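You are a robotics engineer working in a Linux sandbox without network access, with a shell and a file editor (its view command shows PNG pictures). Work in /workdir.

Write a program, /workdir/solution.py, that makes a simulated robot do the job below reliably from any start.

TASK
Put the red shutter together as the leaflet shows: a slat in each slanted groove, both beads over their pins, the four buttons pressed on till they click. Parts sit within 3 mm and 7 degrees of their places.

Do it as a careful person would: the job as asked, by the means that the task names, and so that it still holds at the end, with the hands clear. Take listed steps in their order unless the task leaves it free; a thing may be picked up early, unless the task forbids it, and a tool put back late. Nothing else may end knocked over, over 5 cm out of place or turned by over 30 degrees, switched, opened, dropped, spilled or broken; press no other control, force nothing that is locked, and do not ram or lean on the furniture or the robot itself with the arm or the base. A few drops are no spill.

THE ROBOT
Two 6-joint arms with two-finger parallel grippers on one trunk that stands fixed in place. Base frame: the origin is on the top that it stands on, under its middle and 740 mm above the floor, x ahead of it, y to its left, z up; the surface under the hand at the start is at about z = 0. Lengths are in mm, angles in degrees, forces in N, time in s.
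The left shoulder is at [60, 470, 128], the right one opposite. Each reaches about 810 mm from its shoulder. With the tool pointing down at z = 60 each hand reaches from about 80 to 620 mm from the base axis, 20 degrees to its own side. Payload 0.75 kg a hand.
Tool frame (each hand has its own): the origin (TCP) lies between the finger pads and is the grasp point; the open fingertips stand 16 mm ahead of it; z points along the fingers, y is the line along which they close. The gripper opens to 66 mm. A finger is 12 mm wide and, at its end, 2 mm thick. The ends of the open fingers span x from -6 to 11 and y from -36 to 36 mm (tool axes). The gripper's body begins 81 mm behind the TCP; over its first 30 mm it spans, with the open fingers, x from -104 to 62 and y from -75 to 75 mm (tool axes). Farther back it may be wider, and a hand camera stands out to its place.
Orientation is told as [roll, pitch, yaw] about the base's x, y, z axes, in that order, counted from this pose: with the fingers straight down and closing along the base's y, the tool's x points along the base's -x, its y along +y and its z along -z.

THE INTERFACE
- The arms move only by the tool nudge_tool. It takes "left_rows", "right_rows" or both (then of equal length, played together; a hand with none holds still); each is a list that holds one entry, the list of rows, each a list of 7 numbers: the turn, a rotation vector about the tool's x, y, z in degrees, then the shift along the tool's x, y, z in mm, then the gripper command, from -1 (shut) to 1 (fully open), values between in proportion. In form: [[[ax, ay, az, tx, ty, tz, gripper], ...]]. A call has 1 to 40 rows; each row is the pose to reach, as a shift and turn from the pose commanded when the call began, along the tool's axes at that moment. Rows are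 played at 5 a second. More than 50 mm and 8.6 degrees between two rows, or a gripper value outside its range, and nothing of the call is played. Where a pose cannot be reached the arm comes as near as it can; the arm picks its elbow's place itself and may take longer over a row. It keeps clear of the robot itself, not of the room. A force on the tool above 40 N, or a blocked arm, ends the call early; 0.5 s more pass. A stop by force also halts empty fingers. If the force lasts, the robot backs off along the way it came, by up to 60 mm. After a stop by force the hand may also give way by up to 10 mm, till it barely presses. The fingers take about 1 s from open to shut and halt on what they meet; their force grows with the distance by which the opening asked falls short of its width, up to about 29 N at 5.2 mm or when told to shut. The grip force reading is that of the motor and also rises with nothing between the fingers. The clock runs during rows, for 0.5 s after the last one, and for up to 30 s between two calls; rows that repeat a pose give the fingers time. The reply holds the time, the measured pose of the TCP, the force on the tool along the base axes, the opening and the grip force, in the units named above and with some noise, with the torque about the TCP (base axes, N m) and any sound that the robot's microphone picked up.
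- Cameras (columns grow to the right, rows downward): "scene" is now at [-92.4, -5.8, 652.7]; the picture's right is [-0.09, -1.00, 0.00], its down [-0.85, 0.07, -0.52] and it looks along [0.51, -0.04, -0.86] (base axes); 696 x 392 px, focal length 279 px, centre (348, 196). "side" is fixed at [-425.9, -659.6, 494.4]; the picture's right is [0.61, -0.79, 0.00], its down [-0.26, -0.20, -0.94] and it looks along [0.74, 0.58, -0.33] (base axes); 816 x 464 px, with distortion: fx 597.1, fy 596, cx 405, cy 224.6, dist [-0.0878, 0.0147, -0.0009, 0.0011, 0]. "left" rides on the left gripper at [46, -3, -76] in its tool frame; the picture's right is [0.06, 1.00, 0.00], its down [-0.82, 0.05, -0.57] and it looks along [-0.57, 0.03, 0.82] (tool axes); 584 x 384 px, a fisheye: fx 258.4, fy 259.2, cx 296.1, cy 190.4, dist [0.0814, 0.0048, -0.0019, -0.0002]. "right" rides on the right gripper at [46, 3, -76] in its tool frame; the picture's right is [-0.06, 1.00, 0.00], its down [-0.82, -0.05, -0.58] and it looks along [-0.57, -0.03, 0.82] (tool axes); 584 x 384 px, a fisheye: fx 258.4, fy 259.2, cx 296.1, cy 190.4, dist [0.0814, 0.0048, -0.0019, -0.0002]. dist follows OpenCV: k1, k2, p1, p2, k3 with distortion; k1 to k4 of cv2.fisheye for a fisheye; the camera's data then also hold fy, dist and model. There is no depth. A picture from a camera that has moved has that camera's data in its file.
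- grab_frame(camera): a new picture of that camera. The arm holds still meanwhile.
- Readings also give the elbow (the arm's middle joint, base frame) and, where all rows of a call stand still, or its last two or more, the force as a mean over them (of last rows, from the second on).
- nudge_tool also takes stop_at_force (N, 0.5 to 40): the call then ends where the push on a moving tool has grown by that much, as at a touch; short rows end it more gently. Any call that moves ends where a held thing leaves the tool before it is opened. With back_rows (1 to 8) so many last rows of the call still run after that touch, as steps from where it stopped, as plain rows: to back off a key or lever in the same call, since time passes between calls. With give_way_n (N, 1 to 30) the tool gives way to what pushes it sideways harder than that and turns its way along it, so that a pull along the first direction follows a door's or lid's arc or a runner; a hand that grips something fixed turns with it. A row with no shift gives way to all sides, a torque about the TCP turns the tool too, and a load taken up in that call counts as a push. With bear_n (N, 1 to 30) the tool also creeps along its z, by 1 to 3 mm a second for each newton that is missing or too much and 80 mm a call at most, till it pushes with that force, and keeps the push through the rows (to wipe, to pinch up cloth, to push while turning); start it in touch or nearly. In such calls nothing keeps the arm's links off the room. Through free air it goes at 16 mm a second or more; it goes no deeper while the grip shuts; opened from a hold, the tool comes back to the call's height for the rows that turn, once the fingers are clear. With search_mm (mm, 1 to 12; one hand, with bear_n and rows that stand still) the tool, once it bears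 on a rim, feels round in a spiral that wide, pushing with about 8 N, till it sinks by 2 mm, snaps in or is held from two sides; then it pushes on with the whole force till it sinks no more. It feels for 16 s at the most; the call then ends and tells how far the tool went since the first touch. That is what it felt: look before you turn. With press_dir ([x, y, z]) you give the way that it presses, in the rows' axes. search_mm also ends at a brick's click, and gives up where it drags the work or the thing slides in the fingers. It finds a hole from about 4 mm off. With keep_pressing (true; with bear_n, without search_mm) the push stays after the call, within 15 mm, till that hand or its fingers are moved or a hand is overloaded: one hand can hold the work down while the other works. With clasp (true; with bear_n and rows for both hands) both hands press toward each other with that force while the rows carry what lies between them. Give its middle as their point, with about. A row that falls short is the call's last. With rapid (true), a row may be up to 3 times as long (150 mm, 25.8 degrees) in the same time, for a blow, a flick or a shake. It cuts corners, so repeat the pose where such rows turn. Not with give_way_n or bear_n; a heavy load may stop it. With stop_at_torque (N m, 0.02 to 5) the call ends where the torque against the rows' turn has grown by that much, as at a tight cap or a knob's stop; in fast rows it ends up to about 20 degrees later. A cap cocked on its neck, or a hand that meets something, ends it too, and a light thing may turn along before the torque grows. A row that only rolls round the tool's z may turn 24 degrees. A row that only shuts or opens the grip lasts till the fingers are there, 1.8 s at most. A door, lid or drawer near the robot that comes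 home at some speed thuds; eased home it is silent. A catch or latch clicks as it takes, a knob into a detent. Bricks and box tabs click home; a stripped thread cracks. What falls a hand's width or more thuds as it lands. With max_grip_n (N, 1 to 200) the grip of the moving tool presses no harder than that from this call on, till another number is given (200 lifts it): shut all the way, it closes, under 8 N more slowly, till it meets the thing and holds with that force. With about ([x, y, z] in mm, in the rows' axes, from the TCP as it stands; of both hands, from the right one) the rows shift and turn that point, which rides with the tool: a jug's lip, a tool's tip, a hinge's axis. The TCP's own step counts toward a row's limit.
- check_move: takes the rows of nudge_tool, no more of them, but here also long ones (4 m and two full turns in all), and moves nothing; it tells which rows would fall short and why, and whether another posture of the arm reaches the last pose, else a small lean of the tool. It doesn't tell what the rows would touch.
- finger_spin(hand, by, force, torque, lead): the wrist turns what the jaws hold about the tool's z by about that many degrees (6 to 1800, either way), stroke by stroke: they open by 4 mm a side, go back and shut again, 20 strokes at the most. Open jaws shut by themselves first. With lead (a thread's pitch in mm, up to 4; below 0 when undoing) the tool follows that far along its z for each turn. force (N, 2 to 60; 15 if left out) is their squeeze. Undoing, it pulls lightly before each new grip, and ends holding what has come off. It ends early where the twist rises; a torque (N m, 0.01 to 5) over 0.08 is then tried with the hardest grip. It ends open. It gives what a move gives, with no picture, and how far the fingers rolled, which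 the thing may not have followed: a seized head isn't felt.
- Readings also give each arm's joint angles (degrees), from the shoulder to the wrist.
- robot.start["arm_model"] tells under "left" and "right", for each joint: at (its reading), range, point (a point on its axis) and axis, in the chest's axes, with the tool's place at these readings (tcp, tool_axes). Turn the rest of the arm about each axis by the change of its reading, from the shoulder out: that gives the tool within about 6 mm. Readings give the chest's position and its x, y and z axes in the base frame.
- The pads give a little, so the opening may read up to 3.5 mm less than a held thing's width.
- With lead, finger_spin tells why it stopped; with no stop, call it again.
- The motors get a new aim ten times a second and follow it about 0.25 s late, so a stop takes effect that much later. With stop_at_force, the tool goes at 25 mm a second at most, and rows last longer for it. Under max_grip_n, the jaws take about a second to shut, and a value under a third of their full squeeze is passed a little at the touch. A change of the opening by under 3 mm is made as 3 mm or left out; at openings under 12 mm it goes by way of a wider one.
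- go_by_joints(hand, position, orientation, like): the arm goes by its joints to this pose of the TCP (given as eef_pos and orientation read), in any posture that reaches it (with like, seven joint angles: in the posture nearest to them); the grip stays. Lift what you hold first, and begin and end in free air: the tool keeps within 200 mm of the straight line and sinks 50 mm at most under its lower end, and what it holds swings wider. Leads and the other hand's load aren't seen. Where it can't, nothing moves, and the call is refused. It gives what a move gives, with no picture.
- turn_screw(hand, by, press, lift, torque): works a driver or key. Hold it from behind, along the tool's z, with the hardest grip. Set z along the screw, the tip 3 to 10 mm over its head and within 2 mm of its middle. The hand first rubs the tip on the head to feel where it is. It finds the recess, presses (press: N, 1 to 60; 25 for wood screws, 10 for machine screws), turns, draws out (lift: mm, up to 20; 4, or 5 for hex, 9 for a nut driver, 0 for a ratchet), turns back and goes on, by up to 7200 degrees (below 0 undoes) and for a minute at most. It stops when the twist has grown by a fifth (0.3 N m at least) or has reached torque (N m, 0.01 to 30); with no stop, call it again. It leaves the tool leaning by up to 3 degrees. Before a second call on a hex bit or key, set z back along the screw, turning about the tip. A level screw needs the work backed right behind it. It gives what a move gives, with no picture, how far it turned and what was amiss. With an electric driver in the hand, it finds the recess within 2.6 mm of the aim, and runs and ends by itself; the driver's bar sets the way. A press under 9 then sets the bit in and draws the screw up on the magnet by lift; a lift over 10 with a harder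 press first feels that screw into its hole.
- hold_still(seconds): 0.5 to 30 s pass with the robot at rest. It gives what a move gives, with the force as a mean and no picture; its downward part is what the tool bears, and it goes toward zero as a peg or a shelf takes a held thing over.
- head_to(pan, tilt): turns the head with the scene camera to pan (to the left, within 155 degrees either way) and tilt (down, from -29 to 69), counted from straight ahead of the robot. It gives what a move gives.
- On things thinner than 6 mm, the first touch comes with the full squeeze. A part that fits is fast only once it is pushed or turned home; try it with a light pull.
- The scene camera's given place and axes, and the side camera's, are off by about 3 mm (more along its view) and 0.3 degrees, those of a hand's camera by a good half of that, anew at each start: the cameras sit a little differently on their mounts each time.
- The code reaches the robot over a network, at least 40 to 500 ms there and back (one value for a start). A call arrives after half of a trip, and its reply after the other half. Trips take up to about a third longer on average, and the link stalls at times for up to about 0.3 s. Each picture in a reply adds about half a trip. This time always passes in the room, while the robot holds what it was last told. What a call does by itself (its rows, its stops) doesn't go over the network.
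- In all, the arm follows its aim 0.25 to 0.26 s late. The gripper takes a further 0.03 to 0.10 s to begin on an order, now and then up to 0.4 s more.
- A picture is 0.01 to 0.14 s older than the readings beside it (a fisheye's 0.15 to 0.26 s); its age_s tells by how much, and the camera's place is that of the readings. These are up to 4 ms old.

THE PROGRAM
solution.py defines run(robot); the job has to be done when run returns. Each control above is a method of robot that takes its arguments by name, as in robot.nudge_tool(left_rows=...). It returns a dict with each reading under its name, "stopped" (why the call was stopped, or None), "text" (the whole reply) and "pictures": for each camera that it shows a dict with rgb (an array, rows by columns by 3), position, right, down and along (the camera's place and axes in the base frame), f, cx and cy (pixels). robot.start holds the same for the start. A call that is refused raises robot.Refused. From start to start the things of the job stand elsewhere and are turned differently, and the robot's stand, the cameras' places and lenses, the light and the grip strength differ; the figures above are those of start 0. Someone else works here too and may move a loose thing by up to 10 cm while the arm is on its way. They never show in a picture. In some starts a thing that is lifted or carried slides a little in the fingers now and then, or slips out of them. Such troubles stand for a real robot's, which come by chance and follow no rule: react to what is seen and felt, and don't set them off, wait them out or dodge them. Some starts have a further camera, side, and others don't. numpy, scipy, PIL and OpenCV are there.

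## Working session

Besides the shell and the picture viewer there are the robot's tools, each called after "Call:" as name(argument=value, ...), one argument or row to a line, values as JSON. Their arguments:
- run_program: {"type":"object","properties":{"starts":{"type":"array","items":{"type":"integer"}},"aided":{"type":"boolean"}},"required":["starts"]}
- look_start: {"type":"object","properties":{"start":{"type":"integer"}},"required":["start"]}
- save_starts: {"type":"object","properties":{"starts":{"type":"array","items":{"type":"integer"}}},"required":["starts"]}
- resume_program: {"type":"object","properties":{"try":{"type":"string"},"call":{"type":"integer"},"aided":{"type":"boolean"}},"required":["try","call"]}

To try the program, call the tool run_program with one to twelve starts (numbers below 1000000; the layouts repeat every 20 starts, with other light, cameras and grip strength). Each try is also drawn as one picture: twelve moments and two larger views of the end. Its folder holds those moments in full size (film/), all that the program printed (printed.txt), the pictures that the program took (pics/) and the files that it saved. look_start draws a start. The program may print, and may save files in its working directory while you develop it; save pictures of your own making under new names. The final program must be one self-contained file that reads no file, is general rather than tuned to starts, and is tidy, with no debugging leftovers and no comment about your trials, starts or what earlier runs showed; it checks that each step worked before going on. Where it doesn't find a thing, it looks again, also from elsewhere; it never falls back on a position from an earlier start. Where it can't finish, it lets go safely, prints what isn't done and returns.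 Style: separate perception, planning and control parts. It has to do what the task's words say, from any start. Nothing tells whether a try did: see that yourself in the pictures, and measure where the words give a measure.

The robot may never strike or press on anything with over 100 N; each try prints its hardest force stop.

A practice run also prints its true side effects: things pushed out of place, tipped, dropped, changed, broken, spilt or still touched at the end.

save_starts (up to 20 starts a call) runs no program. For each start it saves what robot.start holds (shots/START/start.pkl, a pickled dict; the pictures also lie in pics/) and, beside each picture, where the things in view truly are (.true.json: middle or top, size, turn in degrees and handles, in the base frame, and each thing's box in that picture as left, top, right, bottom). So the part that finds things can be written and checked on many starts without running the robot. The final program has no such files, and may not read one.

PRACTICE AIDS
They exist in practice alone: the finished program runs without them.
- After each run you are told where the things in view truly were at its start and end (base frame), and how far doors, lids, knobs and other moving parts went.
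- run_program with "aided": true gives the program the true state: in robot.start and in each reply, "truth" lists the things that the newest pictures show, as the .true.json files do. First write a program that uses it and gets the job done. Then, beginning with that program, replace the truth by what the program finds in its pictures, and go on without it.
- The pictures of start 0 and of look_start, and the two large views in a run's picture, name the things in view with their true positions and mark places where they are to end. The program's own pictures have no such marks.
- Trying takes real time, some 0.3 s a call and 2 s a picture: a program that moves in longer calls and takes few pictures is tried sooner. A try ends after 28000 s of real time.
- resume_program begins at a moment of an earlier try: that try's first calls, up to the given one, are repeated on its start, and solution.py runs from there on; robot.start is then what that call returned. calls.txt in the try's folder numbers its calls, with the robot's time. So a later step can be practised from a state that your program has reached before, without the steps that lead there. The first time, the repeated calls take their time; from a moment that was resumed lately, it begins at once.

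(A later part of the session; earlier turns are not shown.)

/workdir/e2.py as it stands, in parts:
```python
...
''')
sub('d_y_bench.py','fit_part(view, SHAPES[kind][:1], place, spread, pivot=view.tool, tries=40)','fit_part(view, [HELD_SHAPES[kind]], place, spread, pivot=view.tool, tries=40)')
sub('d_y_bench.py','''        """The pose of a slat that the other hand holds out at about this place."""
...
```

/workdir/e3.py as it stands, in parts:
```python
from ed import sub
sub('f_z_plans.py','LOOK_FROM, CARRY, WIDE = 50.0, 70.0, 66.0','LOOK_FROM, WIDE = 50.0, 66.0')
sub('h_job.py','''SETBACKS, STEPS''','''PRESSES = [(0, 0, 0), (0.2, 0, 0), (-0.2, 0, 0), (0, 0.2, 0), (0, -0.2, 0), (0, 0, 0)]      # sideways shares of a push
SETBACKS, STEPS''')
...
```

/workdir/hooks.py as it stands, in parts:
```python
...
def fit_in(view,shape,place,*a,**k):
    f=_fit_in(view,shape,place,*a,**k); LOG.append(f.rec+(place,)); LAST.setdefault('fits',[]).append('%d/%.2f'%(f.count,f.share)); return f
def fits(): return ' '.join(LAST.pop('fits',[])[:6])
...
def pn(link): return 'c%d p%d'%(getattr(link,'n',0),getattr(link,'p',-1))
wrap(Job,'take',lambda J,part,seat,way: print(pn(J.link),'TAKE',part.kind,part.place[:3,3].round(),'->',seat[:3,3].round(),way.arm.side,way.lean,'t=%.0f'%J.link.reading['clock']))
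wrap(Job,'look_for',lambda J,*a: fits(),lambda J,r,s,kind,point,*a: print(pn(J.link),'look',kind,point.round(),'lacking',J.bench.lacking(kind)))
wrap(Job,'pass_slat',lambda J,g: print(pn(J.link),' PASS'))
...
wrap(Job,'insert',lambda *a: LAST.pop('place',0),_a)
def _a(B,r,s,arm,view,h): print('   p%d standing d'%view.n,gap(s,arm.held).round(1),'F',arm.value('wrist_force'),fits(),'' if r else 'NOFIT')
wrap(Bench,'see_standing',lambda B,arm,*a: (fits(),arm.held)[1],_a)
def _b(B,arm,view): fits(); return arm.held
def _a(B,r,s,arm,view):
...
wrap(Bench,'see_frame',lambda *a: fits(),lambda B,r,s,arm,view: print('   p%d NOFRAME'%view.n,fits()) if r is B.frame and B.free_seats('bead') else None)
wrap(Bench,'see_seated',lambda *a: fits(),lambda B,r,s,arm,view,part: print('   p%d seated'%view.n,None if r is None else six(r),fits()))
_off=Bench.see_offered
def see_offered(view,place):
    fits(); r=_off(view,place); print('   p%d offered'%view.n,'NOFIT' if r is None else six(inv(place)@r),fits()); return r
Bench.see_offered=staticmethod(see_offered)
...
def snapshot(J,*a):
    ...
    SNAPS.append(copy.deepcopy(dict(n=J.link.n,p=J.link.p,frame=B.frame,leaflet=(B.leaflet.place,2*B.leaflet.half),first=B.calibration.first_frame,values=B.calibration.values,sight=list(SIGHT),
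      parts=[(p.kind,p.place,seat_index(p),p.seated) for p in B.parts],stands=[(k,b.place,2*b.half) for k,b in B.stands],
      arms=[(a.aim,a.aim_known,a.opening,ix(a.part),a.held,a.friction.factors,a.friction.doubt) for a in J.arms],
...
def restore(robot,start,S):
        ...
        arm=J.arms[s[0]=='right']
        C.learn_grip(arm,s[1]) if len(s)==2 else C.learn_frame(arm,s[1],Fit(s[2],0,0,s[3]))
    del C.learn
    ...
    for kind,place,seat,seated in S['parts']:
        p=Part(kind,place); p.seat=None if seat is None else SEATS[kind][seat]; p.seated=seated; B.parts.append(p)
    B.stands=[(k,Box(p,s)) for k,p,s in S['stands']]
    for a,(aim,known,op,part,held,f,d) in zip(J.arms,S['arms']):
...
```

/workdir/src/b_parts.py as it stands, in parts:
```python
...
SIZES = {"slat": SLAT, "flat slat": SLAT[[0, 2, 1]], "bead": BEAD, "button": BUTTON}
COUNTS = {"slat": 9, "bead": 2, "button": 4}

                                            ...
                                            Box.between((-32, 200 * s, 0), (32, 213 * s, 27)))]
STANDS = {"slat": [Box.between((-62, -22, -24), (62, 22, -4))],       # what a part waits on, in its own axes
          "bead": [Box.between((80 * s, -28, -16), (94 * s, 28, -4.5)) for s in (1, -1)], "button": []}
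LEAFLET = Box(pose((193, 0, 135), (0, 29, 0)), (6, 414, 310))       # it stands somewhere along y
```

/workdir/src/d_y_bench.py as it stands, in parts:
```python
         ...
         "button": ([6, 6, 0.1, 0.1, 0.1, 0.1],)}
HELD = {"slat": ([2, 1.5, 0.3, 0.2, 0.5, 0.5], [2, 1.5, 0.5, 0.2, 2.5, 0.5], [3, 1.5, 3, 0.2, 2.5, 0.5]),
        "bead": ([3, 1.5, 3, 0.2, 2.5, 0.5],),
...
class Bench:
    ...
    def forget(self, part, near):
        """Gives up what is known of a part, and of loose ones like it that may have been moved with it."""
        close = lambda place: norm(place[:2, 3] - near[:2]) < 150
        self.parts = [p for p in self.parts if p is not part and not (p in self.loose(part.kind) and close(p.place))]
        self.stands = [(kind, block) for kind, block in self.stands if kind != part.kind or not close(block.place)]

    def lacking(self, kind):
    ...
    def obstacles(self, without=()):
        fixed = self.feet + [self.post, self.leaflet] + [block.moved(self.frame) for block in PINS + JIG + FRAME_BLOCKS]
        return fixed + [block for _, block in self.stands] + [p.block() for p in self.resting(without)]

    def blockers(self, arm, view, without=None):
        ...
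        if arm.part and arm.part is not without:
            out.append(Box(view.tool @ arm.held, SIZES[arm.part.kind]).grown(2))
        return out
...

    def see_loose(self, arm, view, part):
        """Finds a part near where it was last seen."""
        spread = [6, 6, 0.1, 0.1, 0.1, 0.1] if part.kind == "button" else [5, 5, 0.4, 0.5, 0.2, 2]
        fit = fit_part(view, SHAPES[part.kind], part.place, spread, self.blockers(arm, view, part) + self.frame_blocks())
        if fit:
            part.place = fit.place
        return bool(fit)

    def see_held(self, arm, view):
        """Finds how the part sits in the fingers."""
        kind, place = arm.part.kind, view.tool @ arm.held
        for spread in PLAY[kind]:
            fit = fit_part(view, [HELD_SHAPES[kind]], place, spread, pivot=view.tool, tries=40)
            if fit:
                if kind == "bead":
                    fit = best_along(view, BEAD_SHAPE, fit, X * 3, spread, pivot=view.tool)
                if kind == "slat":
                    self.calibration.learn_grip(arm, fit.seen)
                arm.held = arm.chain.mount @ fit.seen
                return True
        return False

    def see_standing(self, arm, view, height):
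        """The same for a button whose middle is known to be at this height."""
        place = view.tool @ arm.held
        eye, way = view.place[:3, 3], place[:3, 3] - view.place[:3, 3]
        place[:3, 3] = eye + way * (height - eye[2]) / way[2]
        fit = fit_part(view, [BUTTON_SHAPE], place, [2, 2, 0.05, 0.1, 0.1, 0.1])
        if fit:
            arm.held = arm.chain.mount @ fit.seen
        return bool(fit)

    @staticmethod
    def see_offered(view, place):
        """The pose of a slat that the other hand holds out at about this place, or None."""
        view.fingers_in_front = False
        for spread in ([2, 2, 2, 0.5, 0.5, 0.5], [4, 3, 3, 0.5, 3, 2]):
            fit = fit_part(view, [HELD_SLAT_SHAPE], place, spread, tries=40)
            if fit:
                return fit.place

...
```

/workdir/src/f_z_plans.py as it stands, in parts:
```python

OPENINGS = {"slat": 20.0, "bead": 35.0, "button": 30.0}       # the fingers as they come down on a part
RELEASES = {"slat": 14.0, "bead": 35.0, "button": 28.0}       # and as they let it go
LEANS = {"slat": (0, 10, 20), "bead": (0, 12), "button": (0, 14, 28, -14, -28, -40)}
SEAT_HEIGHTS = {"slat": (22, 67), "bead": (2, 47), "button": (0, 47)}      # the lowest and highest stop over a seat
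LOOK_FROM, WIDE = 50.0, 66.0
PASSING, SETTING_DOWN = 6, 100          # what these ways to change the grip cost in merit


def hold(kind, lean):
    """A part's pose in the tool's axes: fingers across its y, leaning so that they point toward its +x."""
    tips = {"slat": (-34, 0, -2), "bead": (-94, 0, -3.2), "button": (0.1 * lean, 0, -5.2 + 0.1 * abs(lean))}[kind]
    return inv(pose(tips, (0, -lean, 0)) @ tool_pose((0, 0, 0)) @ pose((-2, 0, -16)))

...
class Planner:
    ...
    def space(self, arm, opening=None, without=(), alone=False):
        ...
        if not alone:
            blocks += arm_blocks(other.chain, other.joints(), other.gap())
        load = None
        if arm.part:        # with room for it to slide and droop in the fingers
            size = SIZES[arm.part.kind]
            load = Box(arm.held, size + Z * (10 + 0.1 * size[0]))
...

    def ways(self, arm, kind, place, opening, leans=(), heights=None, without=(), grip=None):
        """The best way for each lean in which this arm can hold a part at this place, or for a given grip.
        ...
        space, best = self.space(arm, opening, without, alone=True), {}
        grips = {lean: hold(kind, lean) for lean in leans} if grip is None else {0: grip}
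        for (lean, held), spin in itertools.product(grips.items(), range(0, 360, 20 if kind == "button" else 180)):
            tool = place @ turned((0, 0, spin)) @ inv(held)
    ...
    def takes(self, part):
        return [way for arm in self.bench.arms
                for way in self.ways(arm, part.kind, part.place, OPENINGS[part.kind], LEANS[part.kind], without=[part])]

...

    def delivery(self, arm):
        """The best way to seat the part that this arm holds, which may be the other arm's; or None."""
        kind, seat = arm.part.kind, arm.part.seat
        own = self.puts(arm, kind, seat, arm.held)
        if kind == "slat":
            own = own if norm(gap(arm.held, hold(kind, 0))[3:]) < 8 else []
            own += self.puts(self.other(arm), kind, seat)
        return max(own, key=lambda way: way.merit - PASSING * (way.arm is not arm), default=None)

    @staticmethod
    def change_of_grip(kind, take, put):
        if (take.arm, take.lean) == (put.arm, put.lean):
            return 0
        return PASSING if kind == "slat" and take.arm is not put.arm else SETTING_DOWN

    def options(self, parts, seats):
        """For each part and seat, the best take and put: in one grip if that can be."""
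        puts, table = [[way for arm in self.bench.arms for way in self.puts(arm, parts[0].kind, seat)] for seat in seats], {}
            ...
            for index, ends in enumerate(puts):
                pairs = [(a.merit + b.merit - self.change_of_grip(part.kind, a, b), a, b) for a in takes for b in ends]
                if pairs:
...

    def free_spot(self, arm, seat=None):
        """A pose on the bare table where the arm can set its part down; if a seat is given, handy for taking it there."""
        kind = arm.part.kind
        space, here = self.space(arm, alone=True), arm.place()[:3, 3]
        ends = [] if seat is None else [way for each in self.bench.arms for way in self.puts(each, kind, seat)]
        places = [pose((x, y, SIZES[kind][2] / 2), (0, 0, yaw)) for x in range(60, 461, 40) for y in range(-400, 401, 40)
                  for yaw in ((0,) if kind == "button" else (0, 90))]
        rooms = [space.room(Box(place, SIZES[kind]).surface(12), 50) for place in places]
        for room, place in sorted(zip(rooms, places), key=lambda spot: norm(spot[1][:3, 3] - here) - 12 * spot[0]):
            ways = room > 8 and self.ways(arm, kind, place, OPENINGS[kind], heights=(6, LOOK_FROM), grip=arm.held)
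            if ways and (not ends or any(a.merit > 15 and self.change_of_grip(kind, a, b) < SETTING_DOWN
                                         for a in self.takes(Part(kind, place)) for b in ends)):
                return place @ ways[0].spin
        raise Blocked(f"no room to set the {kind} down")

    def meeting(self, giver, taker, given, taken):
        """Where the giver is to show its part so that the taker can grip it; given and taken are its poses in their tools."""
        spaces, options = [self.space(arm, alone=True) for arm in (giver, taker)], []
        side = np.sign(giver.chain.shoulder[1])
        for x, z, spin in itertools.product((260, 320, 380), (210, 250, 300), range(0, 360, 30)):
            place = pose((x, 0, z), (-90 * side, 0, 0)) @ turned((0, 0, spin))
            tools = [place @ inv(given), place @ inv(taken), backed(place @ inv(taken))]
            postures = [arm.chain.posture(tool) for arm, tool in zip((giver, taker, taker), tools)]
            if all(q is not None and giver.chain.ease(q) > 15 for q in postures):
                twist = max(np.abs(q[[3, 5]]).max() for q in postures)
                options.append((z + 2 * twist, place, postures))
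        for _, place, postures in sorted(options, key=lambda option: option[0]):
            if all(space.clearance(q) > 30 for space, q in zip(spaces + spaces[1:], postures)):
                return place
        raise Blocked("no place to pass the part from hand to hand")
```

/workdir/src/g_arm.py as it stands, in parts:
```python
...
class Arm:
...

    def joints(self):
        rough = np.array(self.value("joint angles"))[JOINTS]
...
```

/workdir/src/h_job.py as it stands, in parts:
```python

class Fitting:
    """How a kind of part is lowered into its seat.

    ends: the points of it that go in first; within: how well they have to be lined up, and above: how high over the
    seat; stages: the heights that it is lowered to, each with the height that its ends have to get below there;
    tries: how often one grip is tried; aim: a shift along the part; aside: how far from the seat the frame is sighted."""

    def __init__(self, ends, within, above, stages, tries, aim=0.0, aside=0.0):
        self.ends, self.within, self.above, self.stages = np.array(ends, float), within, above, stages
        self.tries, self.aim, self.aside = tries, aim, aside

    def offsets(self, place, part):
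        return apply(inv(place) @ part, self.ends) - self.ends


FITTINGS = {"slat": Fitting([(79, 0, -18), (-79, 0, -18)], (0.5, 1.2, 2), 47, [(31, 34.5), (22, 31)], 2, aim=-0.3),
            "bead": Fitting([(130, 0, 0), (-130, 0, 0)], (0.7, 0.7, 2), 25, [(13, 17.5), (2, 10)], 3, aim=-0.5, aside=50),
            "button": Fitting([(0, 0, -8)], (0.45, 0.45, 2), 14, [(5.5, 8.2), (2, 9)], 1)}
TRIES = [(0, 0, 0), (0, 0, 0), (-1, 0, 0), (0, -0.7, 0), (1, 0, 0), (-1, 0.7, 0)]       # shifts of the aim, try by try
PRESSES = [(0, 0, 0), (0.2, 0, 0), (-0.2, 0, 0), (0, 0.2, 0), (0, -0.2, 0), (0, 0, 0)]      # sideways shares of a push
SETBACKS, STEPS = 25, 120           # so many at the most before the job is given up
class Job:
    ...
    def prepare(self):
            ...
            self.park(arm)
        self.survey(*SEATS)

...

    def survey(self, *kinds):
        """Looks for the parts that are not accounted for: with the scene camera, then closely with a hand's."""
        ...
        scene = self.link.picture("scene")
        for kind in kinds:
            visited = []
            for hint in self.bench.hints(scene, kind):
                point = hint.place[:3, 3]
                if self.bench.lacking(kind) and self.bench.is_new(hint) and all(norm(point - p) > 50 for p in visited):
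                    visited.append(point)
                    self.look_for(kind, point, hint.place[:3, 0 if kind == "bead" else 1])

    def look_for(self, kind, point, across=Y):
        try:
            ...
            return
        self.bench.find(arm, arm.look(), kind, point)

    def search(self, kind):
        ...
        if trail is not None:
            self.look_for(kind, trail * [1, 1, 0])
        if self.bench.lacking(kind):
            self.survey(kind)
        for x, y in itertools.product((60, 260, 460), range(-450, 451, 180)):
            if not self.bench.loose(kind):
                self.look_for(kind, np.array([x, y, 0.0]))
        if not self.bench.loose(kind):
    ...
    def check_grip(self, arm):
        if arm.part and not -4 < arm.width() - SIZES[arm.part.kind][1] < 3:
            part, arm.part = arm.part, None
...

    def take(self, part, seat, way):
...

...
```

```bash
cd /workdir && cat > e4.py <<'E'
from ed import sub
f='b_parts.py'
sub(f,'''COUNTS = {''','''FORMS = {"slat": ("slat", "flat slat"), "bead": ("bead",), "button": ("button",)}       # how a kind of part may lie
COUNTS = {''')
sub(f,'''STANDS = {"slat": [Box.between((-62, -22, -24), (62, 22, -4))],       # what a part waits on, in its own axes
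          "bead": [Box.between((80 * s, -28, -16), (94 * s, 28, -4.5)) for s in (1, -1)], "button": []}
''','''STANDS = {"slat": Box.between((-62, -22, -24), (62, 22, -4)),       # what a part waits on, in its own axes
          "bead": Box.between((-94, -28, -16.5), (94, 28, -4.5))}
''')
f='d_y_bench.py'
sub(f,'''HELD = {"slat": ([2, 1.5, 0.3, 0.2, 0.5, 0.5], [2, 1.5, 0.5, 0.2, 2.5, 0.5], [3, 1.5, 3, 0.2, 2.5, 0.5]),''','''HELD = {"slat": ([2.5, 1.5, 0.3, 0.2, 0.5, 0.5], [2.5, 1.5, 0.5, 0.2, 2.5, 0.5]),''')
sub(f,'''        close = lambda place: norm(place[:2, 3] - near[:2]) < 150
        self.parts = [p for p in self.parts if p is not part and not (p in self.loose(part.kind) and close(p.place))]
        self.stands = [(kind, block) for kind, block in self.stands if kind != part.kind or not close(block.place)]
''','''        close = [p for p in self.loose(part.kind) if norm(p.place[:2, 3] - near[:2]) < 150]
        self.parts = [p for p in self.parts if p is not part and p not in close]
''')
sub(f,'''return fixed + [block for _, block in self.stands] + [''','''return fixed + self.stands + [''')
sub(f,'''SIZES[arm.part.kind]).grown(2))''','''SIZES[arm.part.form]).grown(2))''')
s=open('src/'+f).read()
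a=s.index('    def see_loose')
s=s[:a]+'''    def see_loose(self, arm, view, part):
        """Finds a part near where it was last seen."""
        fit = fit_part(view, SHAPES[part.form], part.place, LYING[part.form], self.blockers(arm, view, part) + self.frame_blocks())
        if fit:
            part.place = fit.place
        return bool(fit)

    def see_held(self, arm, view):
        """Finds how the part sits in the fingers."""
        kind = arm.part.kind
        fit = fit_part(view, [HELD_SHAPES[kind]], view.tool @ arm.held, HELD[kind], pivot=view.tool)
        if fit:
            if kind == "bead":
                fit = best_along(view, BEAD_SHAPE, fit, X * 3, HELD[kind][0], pivot=view.tool)
            if kind == "slat":
                self.calibration.learn_grip(arm, fit.seen)
            arm.held = arm.chain.mount @ fit.seen
        return bool(fit)

    @staticmethod
    def see_offered(view, place):
        """The pose of a slat that the other hand holds out at about this place."""
        view.fingers_in_front = False
        fit = fit_part(view, [HELD_SLAT_SHAPE], place, OFFERED)
        return fit.place if fit else place

    def see_seated(self, arm, view, part):
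        """How high the part stands in the seat that it should be in, or None."""
        target = self.see_frame(arm, view) @ part.seat
        blockers = self.blockers(arm, view, part) + self.frame_blocks(-1)[2:]
        fit = fit_part(view, SHAPES[part.kind], target, SEATED[part.kind], blockers)
        return fit and max(apply(inv(target) @ fit.place, X * end * SIZES[part.kind] / 2)[2] for end in (1, -1))

    def spot(self, view, form, middle, side, step):
        """Rough poses, best first, of what looks like a loose part of this form in a square of the table."""
        (length, width, height), ignored, found = SIZES[form], [self.leaflet] + self.feet, []
        if form != "flat slat":
            ignored.append(Box.between((-104, -204, 0), (104, 204, PIN_TOP)).moved(self.frame))
        for top in TOPS[form]:
            if form == "button":
                plan = Plan(view, middle, side, top - 6, step, ignored + [p.block().grown(5) for p in self.loose("slat")])
                found += [(score, lifted(place, 6)) for score, place in plan.dots(whiteness(plan.rgb), 0.3)]
            else:
                plan = Plan(view, middle, side, top, step, ignored)
                found += plan.bars(red(plan.rgb), length, width, 11, 0.6) if form == "bead" else \\
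                    plan.bars(whiteness(plan.rgb), length, width, 5, 0.22)
        return [Part(form, lifted(place, -height / 2)) for _, place in sorted(found, key=lambda item: -item[0])]

    def is_new(self, part):
        middle = part.place[:3, 3]
        return self.leaflet.distance(middle) > 30 and all(p.block().distance(middle) > min(SIZES[part.form]) / 3 for p in self.resting())

    def hints(self, view, form):
        """What the scene camera takes for loose parts of this form."""
        fit = fit_in(view, FRAME_SHAPE, self.frame, [4, 4, 4, 0.4, 0.4, 0.4], (5, 3, 2),
                     [p.block() for p in self.resting() if p.seated], view.place)
        if fit.share > 0.5:
            view.place = self.frame @ inv(fit.seen)
        found = self.spot(view, form, (250, 0), 1200, 3 if form == "bead" else 2)
        return [part for part in found if -150 < part.place[0, 3] < 700 and abs(part.place[1, 3]) < 590]

    def find(self, arm, view, form, near):
        """Adds the parts of this form that a hand's picture shows near a place, with what they stand on."""
        for part in self.spot(view, form, near, 640 if form == "bead" else 460, 1.5)[:10]:
            if self.lacking(part.kind) and self.is_new(part) and self.see_loose(arm, view, part) and self.is_new(part):
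                self.parts.append(part)
                if form in STANDS and abs(part.place[2, 3] + SIZES[form][2] / 2 - TOPS[form][0]) < 3:
                    self.stands.append(STANDS[form].moved(part.place))
'''
open('src/'+f,'w').write(s)
sub(f,'''all(p.block().distance(middle) > min(SIZES[part.form]) / 3 for p in self.resting())''','''all(
            p.block().distance(middle) > (8 if p.form == part.form else 1) for p in self.resting())''')

f='f_z_plans.py'
sub(f,'''OPENINGS = {"slat": 20.0, "bead": 35.0, "button": 30.0}       # the fingers as they come down on a part
RELEASES = {"slat": 14.0, "bead": 35.0, "button": 28.0}       # and as they let it go
LEANS = {"slat": (0, 10, 20), "bead": (0, 12), "button": (0, 14, 28, -14, -28, -40)}
''','''OPENINGS = {"slat": 20.0, "flat slat": 46.0, "bead": 35.0, "button": 30.0}      # the fingers as they come down on a part
RELEASES = {"slat": 14.0, "bead": 35.0, "button": 28.0}                         # and as they leave it in its seat
LEANS = {"slat": (0, 10, 20), "flat slat": (0, 20, -20), "bead": (0, 12), "button": (0, 14, 28, -14, -28, -40)}
''')
sub(f,'''PASSING, SETTING_DOWN = 6, 100          # what these ways to change the grip cost in merit
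''','''PASSING, SETTING_DOWN = 6, 100          # what these ways to change the grip cost in merit
FALLEN = 50                             # the merit of taking a fallen part, which may lie on others

# From a slat's axes in the hand that gives it to its axes in the hand that takes it, and how far the first points down.
HANDOVERS = {"slat": ([turned((0, 180, 0))], 0),
             "flat slat": ([turned((0, 0, 180)) @ turned((quarter, 0, 0)) for quarter in (90, -90)], 45)}
''')
sub(f,'''def hold(kind, lean):''','''def hold(form, lean):''')
sub(f,'''    tips = {"slat": (-34, 0, -2), "bead": (-94, 0, -3.2), "button": (0.1 * lean, 0, -5.2 + 0.1 * abs(lean))}[kind]
''','''    tips = {"slat": (-34, 0, -2), "flat slat": (-34, 0, -3 + 0.1 * abs(lean)), "bead": (-94, 0, -3.2),
            "button": (0.1 * lean, 0, -5.2 + 0.1 * abs(lean))}[form]
''')
sub(f,'''            blocks += arm_blocks(other.chain, other.joints(), other.gap())
''','''            blocks += arm_blocks(other.chain, other.joints(), other.gap())
            blocks += [Box(other.place() @ other.held, SIZES[other.part.form])] if other.part else []
''')
sub(f,'size = SIZES[arm.part.kind]','size = SIZES[arm.part.form]')
sub(f,'''    def ways(self, arm, kind, place,''','''    def ways(self, arm, form, place,''')
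sub(f,'''{lean: hold(kind, lean) for lean in leans}''','''{lean: hold(form, lean) for lean in leans}''')
sub(f,'''20 if kind == "button" else 180''','''20 if form == "button" else 180''')
sub(f,'''self.ways(arm, part.kind, part.place, OPENINGS[part.kind], LEANS[part.kind], without''','''self.ways(arm, part.form, part.place, OPENINGS[part.form], LEANS[part.form], without''')
s=open('src/'+f).read()
a=s.index('    def delivery'); b=s.index('    def options')
s=s[:a]+'''    def delivery(self, arm):
        """The best way to seat the part that this arm holds; None if it had better change its grip."""
        part = arm.part
        own = self.puts(arm, part.kind, part.seat, arm.held)
        if part.kind == "slat":
            square = part.form == "slat" and norm(gap(arm.held, hold("slat", 0))[3:]) < 8
            rivals = self.puts(self.other(arm), "slat", part.seat)
            own = [way for way in own if square and all(way.merit >= rival.merit - PASSING for rival in rivals)]
        return own[0] if own else None

    @staticmethod
    def change_of_grip(part, take, put):
        if (take.arm, take.lean, part.form) == (put.arm, put.lean, part.kind):
            return 0
        return PASSING * (1 if take.arm is not put.arm else 3) if part.kind == "slat" else SETTING_DOWN

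'''+s[b:]
a=s.index('    def free_spot')
s=s[:a]+'''    def free_spot(self, arm, seat=None):
        """A pose on the bare table where the arm can set its part down; if a seat is given, handy for taking it there."""
        form = arm.part.form
        space, here = self.space(arm, alone=True), arm.place()[:3, 3]
        ends = [] if seat is None else [way for each in self.bench.arms for way in self.puts(each, form, seat)]
        spots = [Part(form, pose((x, y, SIZES[form][2] / 2), (0, 0, yaw))) for x in range(60, 461, 40) for y in range(-400, 401, 40)
                 for yaw in ((0,) if form == "button" else (0, 90))]
        rooms = {spot: space.room(spot.block().surface(12), 50) for spot in spots}
        for spot in sorted(spots, key=lambda spot: norm(spot.place[:3, 3] - here) - 12 * rooms[spot]):
            ways = rooms[spot] > 8 and self.ways(arm, form, spot.place, OPENINGS[form], heights=(6, LOOK_FROM), grip=arm.held)
            if ways and (not ends or any(a.merit > 15 and not self.change_of_grip(spot, a, b) for a in self.takes(spot) for b in ends)):
                return spot.place @ ways[0].spin
        raise Blocked(f"no room to set the {form} down")

    def meeting(self, giver):
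        """Where the giver is to hold out its slat to the other hand, and the turn to the slat's axes in that hand."""
        taker, (turns, dip), options = self.other(giver), HANDOVERS[giver.part.form], []
        spaces, side = [self.space(arm, alone=True) for arm in (giver, taker, taker)], np.sign(giver.chain.shoulder[1])
        for x, z, spin, turn in itertools.product((260, 320, 380), (210, 250, 300), range(0, 360, 30), turns):
            place = pose((x, 0, z), ((dip - 90) * side, 0, 0)) @ turned((0, 0, spin))
            taking = place @ turn @ inv(hold("slat", 0))
            postures = [space.chain.posture(tool) for space, tool in zip(spaces, (place @ inv(giver.held), taking, backed(taking)))]
            if all(q is not None and giver.chain.ease(q) > 15 for q in postures):
                twist = max(np.abs(q[[3, 5]]).max() for q in postures)
                options.append((z + 2 * twist, place, turn, postures))
        for _, place, turn, postures in sorted(options, key=lambda option: option[0]):
            if all(space.clearance(q) > 30 for space, q in zip(spaces, postures)):
                return place, turn
        raise Blocked("no place to pass the slat from hand to hand")

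'''
open('src/'+f,'w').write(s)
sub(f,'''pairs = [(a.merit + b.merit - self.change_of_grip(part.kind, a, b), a, b) for a in takes for b in ends]''',
'''pairs = [(a.merit + b.merit - self.change_of_grip(part, a, b) + FALLEN * (part.form != part.kind), a, b)
                         for a in takes for b in ends]''')

f='h_job.py'
s=open('src/'+f).read()
a=s.index('class Fitting'); b=s.index('TRIES = ')
s=s[:a]+'''class Fitting:
    """How a kind of part is lowered into its seat.

    ends: the points of it that go in first; within: how well they have to be lined up, and above: how high over the
    seat; stages: the heights that it is lowered to, each with the height that its ends have to get below there;
    tries: how often one grip is tried; aim: a shift along the part; aside: how far from the seat it is looked at,
    toward the frame's middle and toward the shoulder; stands: its height over the seat where it can be stood there."""

    def __init__(self, ends, within, above, stages, tries, aim, aside, stands=None):
        self.ends, self.within, self.above, self.stages = np.array(ends, float), within, above, stages
        self.tries, self.aim, self.aside, self.stands = tries, aim, np.array([*aside, 0.0]), stands

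    def offsets(self, place, part):
        return apply(inv(place) @ part, self.ends) - self.ends


FITTINGS = {"slat": Fitting([(79, 0, -18), (-79, 0, -18)], (0.5, 1.2, 2), 47, [(31, 35.5), (20, 26)], 3, -0.3, (0, 16.5), 41.8),
            "bead": Fitting([(130, 0, 0), (-130, 0, 0)], (0.7, 0.7, 2), 25, [(13, 17.5), (2, 10)], 3, -0.5, (50, 0)),
            "button": Fitting([(0, 0, -8)], (0.45, 0.45, 2), 14, [(1.5, 5.2)], 1, -0.5, (0, 31), 0)}
'''+s[b:]
open('src/'+f,'w').write(s)
sub(f,'''        self.survey(*SEATS)''','''        self.survey(SEATS)''')
sub(f,'''    def survey(self, *kinds):''','''    def survey(self, kinds):''')
sub(f,'''        for kind in kinds:
            visited = []
            for hint in self.bench.hints(scene, kind):
                point = hint.place[:3, 3]
                if self.bench.lacking(kind) and self.bench.is_new(hint) and all(norm(point - p) > 50 for p in visited):
                    visited.append(point)
                    self.look_for(kind, point, hint.place[:3, 0 if kind == "bead" else 1])

    def look_for(self, kind, point, across=Y):''','''        for kind, form in ((kind, form) for kind in kinds for form in FORMS[kind]):
            visited = []
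            for hint in self.bench.hints(scene, form) if self.bench.lacking(kind) else []:
                point = hint.place[:3, 3]
                if self.bench.lacking(kind) and self.bench.is_new(hint) and all(norm(point - p) > 50 for p in visited):
                    visited.append(point)
                    self.look_for([form], point, hint.place[:3, 0 if kind == "bead" else 1])

    def look_for(self, forms, point, across=Y):''')
sub(f,'''        self.bench.find(arm, arm.look(), kind, point)
''','''        view = arm.look()
        for form in forms:
            self.bench.find(arm, view, form, point)
''')
sub(f,'''            self.look_for(kind, trail * [1, 1, 0])
        if self.bench.lacking(kind):
            self.survey(kind)''','''            self.look_for(FORMS[kind], trail * [1, 1, 0])
        if self.bench.lacking(kind):
            self.survey([kind])''')
sub(f,'self.look_for(kind, np.array([x, y, 0.0]))','self.look_for(FORMS[kind], np.array([x, y, 0.0]))')
sub(f,'''        if arm.part and not -4 < arm.width() - SIZES[arm.part.kind][1] < 3:''','''        if arm.part and not arm.holds(arm.part.form):''')
sub('g_arm.py','''    def joints(self):''','''    def holds(self, form):
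        return -4 < self.width() - SIZES[form][1] < 3

    def joints(self):''')
s=open('src/'+f).read()
a=s.index('    def take('); b=s.index('    def line_up')
s=s[:a]+'''    def take(self, part, seat, way):
        arm, held = way.arm, hold(part.form, way.lean)
        self.park(self.planner.other(arm))
        part.place, part.seat = part.place @ way.spin, seat
        arm.opening = OPENINGS[part.form]
        self.planner.failed.append(part.place @ inv(held))
        for _ in range(4):
            before = part.place
            self.go(arm, backed(before @ inv(held)))
            if not self.bench.see_loose(arm, arm.look(), part):
                self.lose(part, before[:3, 3], "is not where it was")
            if norm(gap(before, part.place)[:3]) < 8:
                break
        tool = self.planner.failed[-1] = part.place @ inv(held)
        self.straight(arm, backed(tool, 26), tool)
        arm.grip(0)
        gripped = inv(arm.place()) @ part.place
        if norm(gripped[:3, 3] - held[:3, 3]) > 8 or not arm.holds(part.form):
            self.release(arm, OPENINGS[part.form], -LOOK_FROM * tool[:3, 2])
            self.lose(part, part.place[:3, 3], "was not gripped")
        self.planner.failed.pop()
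        arm.part, arm.held, self.tries = part, from_axes(held[:3, :3], gripped[:3, 3] * [1, 0, 1]), 0
        self.straight(arm, backed(arm.place(), LOOK_FROM))

    def release(self, arm, opening, away):
        """Opens the fingers and draws them back by this shift."""
        arm.part = None
        arm.grip(opening)
        self.straight(arm, shifted(arm.place(), away))

    def pass_slat(self, giver):
        taker, part, held = self.planner.other(giver), giver.part, hold("slat", 0)
        place, turn = self.planner.meeting(giver)
        self.go(giver, place @ inv(giver.held))
        place = giver.place() @ giver.held @ turn
        taker.opening = 40
        self.go(taker, backed(place @ inv(held)))
        self.straight(taker, self.bench.see_offered(taker.look(), place) @ inv(held))
        taker.grip(0)
        if not taker.holds("slat"):
            self.release(taker, 40, -LOOK_FROM * taker.place()[:3, 2])
            raise Blocked("the other hand missed the slat")
        part.form, taker.part, taker.held, self.tries = "slat", part, held, 0
        self.release(giver, giver.width() + 26, -LOOK_FROM * giver.place()[:3, 2])
        self.park(giver)

    def set_down(self, arm, seat=None):
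        part = arm.part
        part.place = self.planner.free_spot(arm, seat)
        self.stand(arm, part.place)
        self.straight(arm, part.place @ inv(arm.held), free=False)
        self.release(arm, OPENINGS[part.form], Z * LOOK_FROM)

    def stand(self, arm, place):
        """Lowers the held part till it stands firmly at this place, which levels it and tells how high it is held."""
        self.go(arm, lifted(place, 25) @ inv(arm.held))
        for depth in (1, 5.5, 10, 14.5):
            self.straight(arm, lifted(place, -depth) @ inv(arm.held), pace=4, free=False)
            height = ((arm.place() @ arm.held)[2, 3] - place[2, 3]) / place[2, 2]
            if height + depth > 4:
                break
        arm.held = lifted(arm.held, -height)

    # ---- putting a part in its place

    def deliver(self, arm):
        """Puts the held part in its seat, or gets it into another grip."""
        self.check_grip(arm)
        part = arm.part
        self.park(self.planner.other(arm))
        self.tries += 1
        way = self.tries <= FITTINGS[part.kind].tries and self.planner.delivery(arm)
        if not way and part.kind == "slat":
            self.pass_slat(arm)
        elif not way:
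            self.set_down(arm, part.seat)
        elif self.insert(arm, part.seat @ way.spin):
            part.place, part.seated = self.bench.frame @ part.seat, True
            self.unchecked, self.tries = (arm, part, arm.place()), 0
            self.release(arm, RELEASES[part.kind], part.place[:3, 2] * 45)
        else:
            self.misses += 1
            raise Blocked(f"a {part.kind} missed its seat")

    def sight(self, arm, seat, fitting):
        """Beside the seat, makes out how the part is held and how the frame lies; gives the seat's pose as seen from there."""
        beside = self.bench.frame @ pose(fitting.aside * np.sign([-seat[0, 3], arm.chain.shoulder[1], 0])) @ seat
        if fitting.stands is None:
            self.go(arm, lifted(beside, fitting.above + 9) @ inv(arm.held))
        else:
            self.stand(arm, lifted(beside, fitting.stands))
            self.straight(arm, lifted(beside, fitting.above + 9) @ inv(arm.held), free=False)
        view = arm.look()
        frame = self.bench.see_frame(arm, view)
        self.bench.see_held(arm, view)
        return frame @ seat

'''+s[b:]
a=s.index('    def settle('); b=s.index('    # ---- the whole job')
s=s[:a]+'''    def inspect(self, arm, part, tool):
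        """How high a part stands in its seat, as seen from over where it was let go; or None."""
        for height in (45, 90, 25):
            if arm.chain.posture(shifted(tool, part.place[:3, 2] * height)) is not None:
                self.go(arm, shifted(tool, part.place[:3, 2] * height))
                arm.grip(WIDE)
                off = self.bench.see_seated(arm, arm.look(), part)
                if off is not None:
                    return off
        return None

    def settle(self, arm, part, tool):
        """Sees that a part which was let go is in its seat, and presses it home if need be."""
        self.tries += 1
        if self.tries > len(PRESSES):
            self.doubts.append(part)
        elif part.kind == "slat":
            height = self.inspect(arm, part, tool)
            if height is None and self.tries > 1:
                self.doubts.append(part)
            elif height is None or height > 3.5:
                self.press(arm, part, tool, (5, 10))
                raise Blocked("a slat had to be pushed home")
        elif part.kind == "button" and not self.link.clicked:
            self.press(arm, part, tool, (7, 12, 17, 22, 26, 29))
            if not self.link.clicked and self.inspect(arm, part, tool) is None and self.tries > 1:
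                self.unchecked = None
                self.lose(part, part.place[:3, 3], "is not on its pin")
            if not self.link.clicked:
                raise Blocked("a button did not click")
        self.unchecked = None

'''+s[b:]
open('src/'+f,'w').write(s)
sub(f,'''        place = (self.gauge if arm.part.kind == "button" else self.sight)(arm, seat, fitting)
        place = place @ pose(''','''        place = self.sight(arm, seat, fitting) @ pose(''')
sub(f,'''    def press(self, arm, part, forces):
        """Presses on a part's top with the shut fingertips, harder and harder till it clicks."""
        up, tool = part.place[:3, 2], arm.place()
''','''    def press(self, arm, part, tool, forces):
        """Presses on a part's top with the shut fingertips, turned as in that pose, harder and harder till it clicks."""
        up, height = part.place[:3, 2], SIZES[part.kind][2]
''')
sub(f,'''        top = part.place[:3, 3] + up * SIZES[part.kind][2] / 2
        arm.grip(0)
        self.straight(arm, shifted(tool, top - tip + up * 14), shifted(tool, top - tip + up * 5))
        self.straight(arm, shifted(tool, top - tip), pace=3, free=False)
''','''        top = part.place[:3, 3] + up * height / 2
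        arm.grip(0)
        self.straight(arm, shifted(tool, top - tip + up * height), shifted(tool, top - tip + up * 5))
        self.straight(arm, shifted(tool, top - tip), pace=3, free=False)
''')
E
python3 e4.py && python3 -c "import dev"
```

```text
(no output)
```

```bash
cd /workdir && cat > e4.py <<'E'
from ed import sub
sub('h_job.py','[(31, 35.5), (20, 26)]','[(31, 35.5), (18, 24)]')
sub('f_z_plans.py','"slat": (22, 67)','"slat": (18, 67)')
f='../hooks.py'
sub(f,'''def _a(B,r,s,arm,view,h): print('   p%d standing d'%view.n,gap(s,arm.held).round(1),'F',arm.value('wrist_force'),fits(),'' if r else 'NOFIT')
wrap(Bench,'see_standing',lambda B,arm,*a: (fits(),arm.held)[1],_a)
''','''def _a(J,r,s,arm,place): print('   stand d',gap(s[0],arm.held)[2].round(1),'calls',J.link.n-s[1],'F',arm.value('wrist_force'))
wrap(Job,'stand',lambda J,arm,*a: (arm.held,J.link.n),_a)
''')
sub(f,"None if r is None else six(r),fits()","None if r is None else round(r,1),fits()")
sub(f,"'NOFIT' if r is None else six(inv(place)@r)","'NOFIT' if r is place else six(inv(place)@r)")
sub(f,"lambda J,r,s,kind,point,*a: print(pn(J.link),'look',kind,point.round(),'lacking',J.bench.lacking(kind))","lambda J,r,s,forms,point,*a: print(pn(J.link),'look',*forms,point.round(),'lacking',J.bench.lacking(forms[0].split()[-1]))")
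sub(f,"'TAKE',part.kind,","'TAKE',part.form,")
sub(f,"parts=[(p.kind,p.place,seat_index(p),p.seated) for p in B.parts],stands=[(k,b.place,2*b.half) for k,b in B.stands]","parts=[(p.form,p.place,seat_index(p),p.seated) for p in B.parts],stands=[(0,b.place,2*b.half) for b in B.stands]")
sub(f,"p.seat=None if seat is None else SEATS[kind][seat]","p.seat=None if seat is None else SEATS[p.kind][seat]")
sub(f,"B.stands=[(k,Box(p,s)) for k,p,s in S['stands']]","B.stands=[Box(p,s) for k,p,s in S['stands']]")
sub(f,"Fit(s[2],0,0,s[3])","Fit(s[2],s[3])")
sub(f,"append('%d/%.2f'%(f.count,f.share))","append('%d/%.2f'%(f.count,f.share)+('/%.2f'%f.fair)*(f.fair!=f.share))")
E
python3 e4.py; cat t9.py
```

```text
from dev import *
import truth,time,sys
def setup(k):
    J=Job(FakeRobot(k)); J.bench.find_frame(View(J.link.reading['pictures']['scene'])); T=truth.things(k)
    J.bench.frame=pose((np.array(J.bench.frame[:3,3])-[40,20,0]).__truediv__(50).round()*50+[40,20,0])
    sl=np.array([t['centre'] for t in T if 'shutter slat' in t['name']])
    for side in (sl[sl[:,1]>0],sl[sl[:,1]<0]):
        side=side[np.argsort(side[:,1])]; d=side[-1]-side[0]
        for c in side: J.bench.parts.append(Part('slat',pose(c,(0,0,np.degrees(np.arctan2(-d[0],d[1]))))))
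    for t in T:
        if 'bead' in t['name']: J.bench.parts.append(Part('bead',pose(np.array(t['centre'])-[0,0,.5],(0,0,t['yaw']))))
        if 'button' in t['name']: J.bench.parts.append(Part('button',pose(t['centre'])))
    for p in J.bench.parts: J.bench.stands+=[(p.kind,b.moved(p.place)) for b in STANDS[p.kind]]
    return J
if __name__=='__main__':
  for k in (map(int,sys.argv[1:]) if sys.argv[1:] else range(20)):
    J=setup(k); out=[]; t=time.time()
    for kind in SEATS:
        while J.bench.free_seats(kind):
            seats=J.bench.free_seats(kind); seats=seats[:1] if kind=='slat' else seats
            try: part,seat,a=J.planner.choose(kind,seats)
            except Blocked as e: out.append('!!'+str(e)); break
            T=J.planner.options([part],[seat]); _,a,b=T[part,0]
            part.seat=seat; part.place=J.bench.frame@seat; part.seated=True
            out.append(f"{a.arm.side[0]}{a.lean}{b.arm.side[0].upper()+str(b.lean) if (a.arm,a.lean)!=(b.arm,b.lean) else ''}({min(a.merit,b.merit):.0f})")
        out.append('|')
    print(k,J.bench.frame[:2,3],' '.join(out),round(time.time()-t),flush=True)
```

```bash
cd /workdir && sed -i "s/    for p in J.bench.parts: J.bench.stands+=.*/    J.bench.stands=[STANDS[p.kind].moved(p.place) for p in J.bench.parts if p.kind in STANDS]/" t9.py && (python3 t9.py 0 1 2 3 4 5 6 7 8 9 > /tmp/a.txt & python3 t9.py 10 11 12 13 14 15 16 17 18 19 > /tmp/b.txt; wait; cat /tmp/a.txt /tmp/b.txt)
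```

```text
0 [390.  20.] r0(20) r0(26) r0(26) r0(25) l0R0(26) l0R0(26) l0R0(26) l0(25) l0(25) | l0(23) r0(23) | r0(28) l0(27) r0(22) l0(28) | 14
1 [390. -80.] r0(21) r0(25) r0(25) r0(25) l0R0(24) l0R0(24) l0R0(24) l0R0(24) l0R0(24) | r0(23) l0(23) | r0(23) l-14(20) r-14(25) l0(28) | 13
2 [340. -30.] r0(20) r0(25) r0(25) r0(24) l0R0(26) l0R0(25) l0R0(25) l0R0(25) l0(25) | l0(24) r0(23) | r0(28) l0(28) r0(22) l0(28) | 14
3 [390. -80.] r0(21) r0(25) r0(24) r0(24) l0R0(25) l0R0(24) l0R0(24) l0R0(24) l0R0(24) | r0(23) l0(23) | r0(28) l14(24) r-28(21) l0(28) | 15
4 [390. -80.] r0(21) r0(26) r0(26) r0(25) l0R0(26) l0R0(26) l0R0(25) l0R0(25) l0R0(25) | r0(23) l0(23) | r0(28) l14(22) r0(28) l0(27) | 16
5 [290. -80.] r0(20) r0(26) r0(26) r0(25) l0R0(25) l0R0(25) l0R0(25) l0R0(25) l0R0(24) | r0(24) l0(24) | r0(25) l0(28) r-40(12) r0(27) | 16
6 [390. -80.] r0(21) r0(26) r0(26) r0(25) l0R0(26) l0R0(25) l0R0(25) l0R0(25) l0R0(25) | r0(23) l0(23) | r0(22) l-28(18) r0(28) l0(28) | 14
7 [340. -30.] r0(20) r0(25) r0(24) r0(24) l0R0(26) l0R0(26) l0R0(26) l0R0(25) l0(25) | r0(24) r0(23) | r0(28) l0(22) r0(28) l-28(20) | 15
8 [390.  20.] r0(20) r0(26) r0(26) r0(26) l0R0(26) l0R0(26) l0R0(26) l0(25) l0(25) | l0(23) l0(23) | r0(28) l0(28) l28(18) l0(28) | 13
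9 [340. -30.] r0(20) r0(26) r0(25) r0(25) l0R0(25) l0R0(25) l0R0(25) l0R0(25) l0(25) | l0(23) r0(23) | r0(28) l0(28) r0(28) l0(28) | 15
10 [340. -30.] r0(20) r0(25) r0(25) r0(25) l0R0(25) l0R0(25) l0R0(25) l0R0(25) l0(25) | r0(24) r0(23) | r0(28) l0(28) r0(28) l0(28) | 15
11 [390. -80.] r0(21) r0(25) r0(25) r0(25) l0R0(25) l0R0(24) l0R0(24) l0R0(24) l0R0(24) | r0(23) l0(23) | r0(28) l14(24) r0(28) l0(28) | 14
12 [390. -80.] r0(21) r0(25) r0(25) r0(25) l0R0(24) l0R0(24) l0R0(24) l0R0(24) l0R0(24) | r0(23) l0(23) | r0(28) l14(25) r0(28) l0(28) | 14
13 [390. -30.] r0(20) r0(25) r0(25) r0(25) l0R0(25) l0R0(25) l0R0(25) l0R0(25) l0R0(24) | r0(23) r0(23) | r0(28) l0(24) r-28(21) l0(28) | 13
14 [390.  20.] r0(20) r0(25) r0(25) r0(25) l0R0(26) l0R0(26) l0R0(25) l0(25) l0(25) | l0(23) r0(23) | r0(28) l0(28) r0(28) l0(28) | 14
15 [390. -80.] r0(21) r0(26) r0(26) r0(26) l0R0(25) l0R0(25) l0R0(25) l0R0(24) l0R0(24) | r0(23) l0(23) | r0(28) l14(23) r0(28) l0(28) | 14
16 [390.  20.] r0(20) r0(25) r0(25) r0(24) l0R0(26) l0R0(26) l0R0(25) l0(25) l0(25) | l0(24) l0(23) | r0(28) l0(28) r0(28) l0(28) | 13
17 [390. -80.] r0(21) r0(25) r0(24) r0(24) l0R0(25) l0R0(25) l0R0(25) l0R0(25) l0R0(25) | r0(23) l0(23) | r0(28) l14(24) r0(28) l0(28) | 14
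18 [390. -80.] r0(21) r0(26) r0(26) r0(26) l0R0(25) l0R0(25) l0R0(25) l0R0(25) l0R0(25) | r0(23) l0(23) | r0(28) l-14(20) r0(28) l0(28) | 14
19 [390.  20.] r0(20) r0(25) r0(25) r0(25) l0R0(24) l0R0(24) l0R0(24) l0(24) l0(24) | l0(23) r0(23) | r0(28) l0(28) r0(28) l0(28) | 14
```

```bash
cd /workdir && SB=12 ./mk.sh
```

```text
(no output)
```

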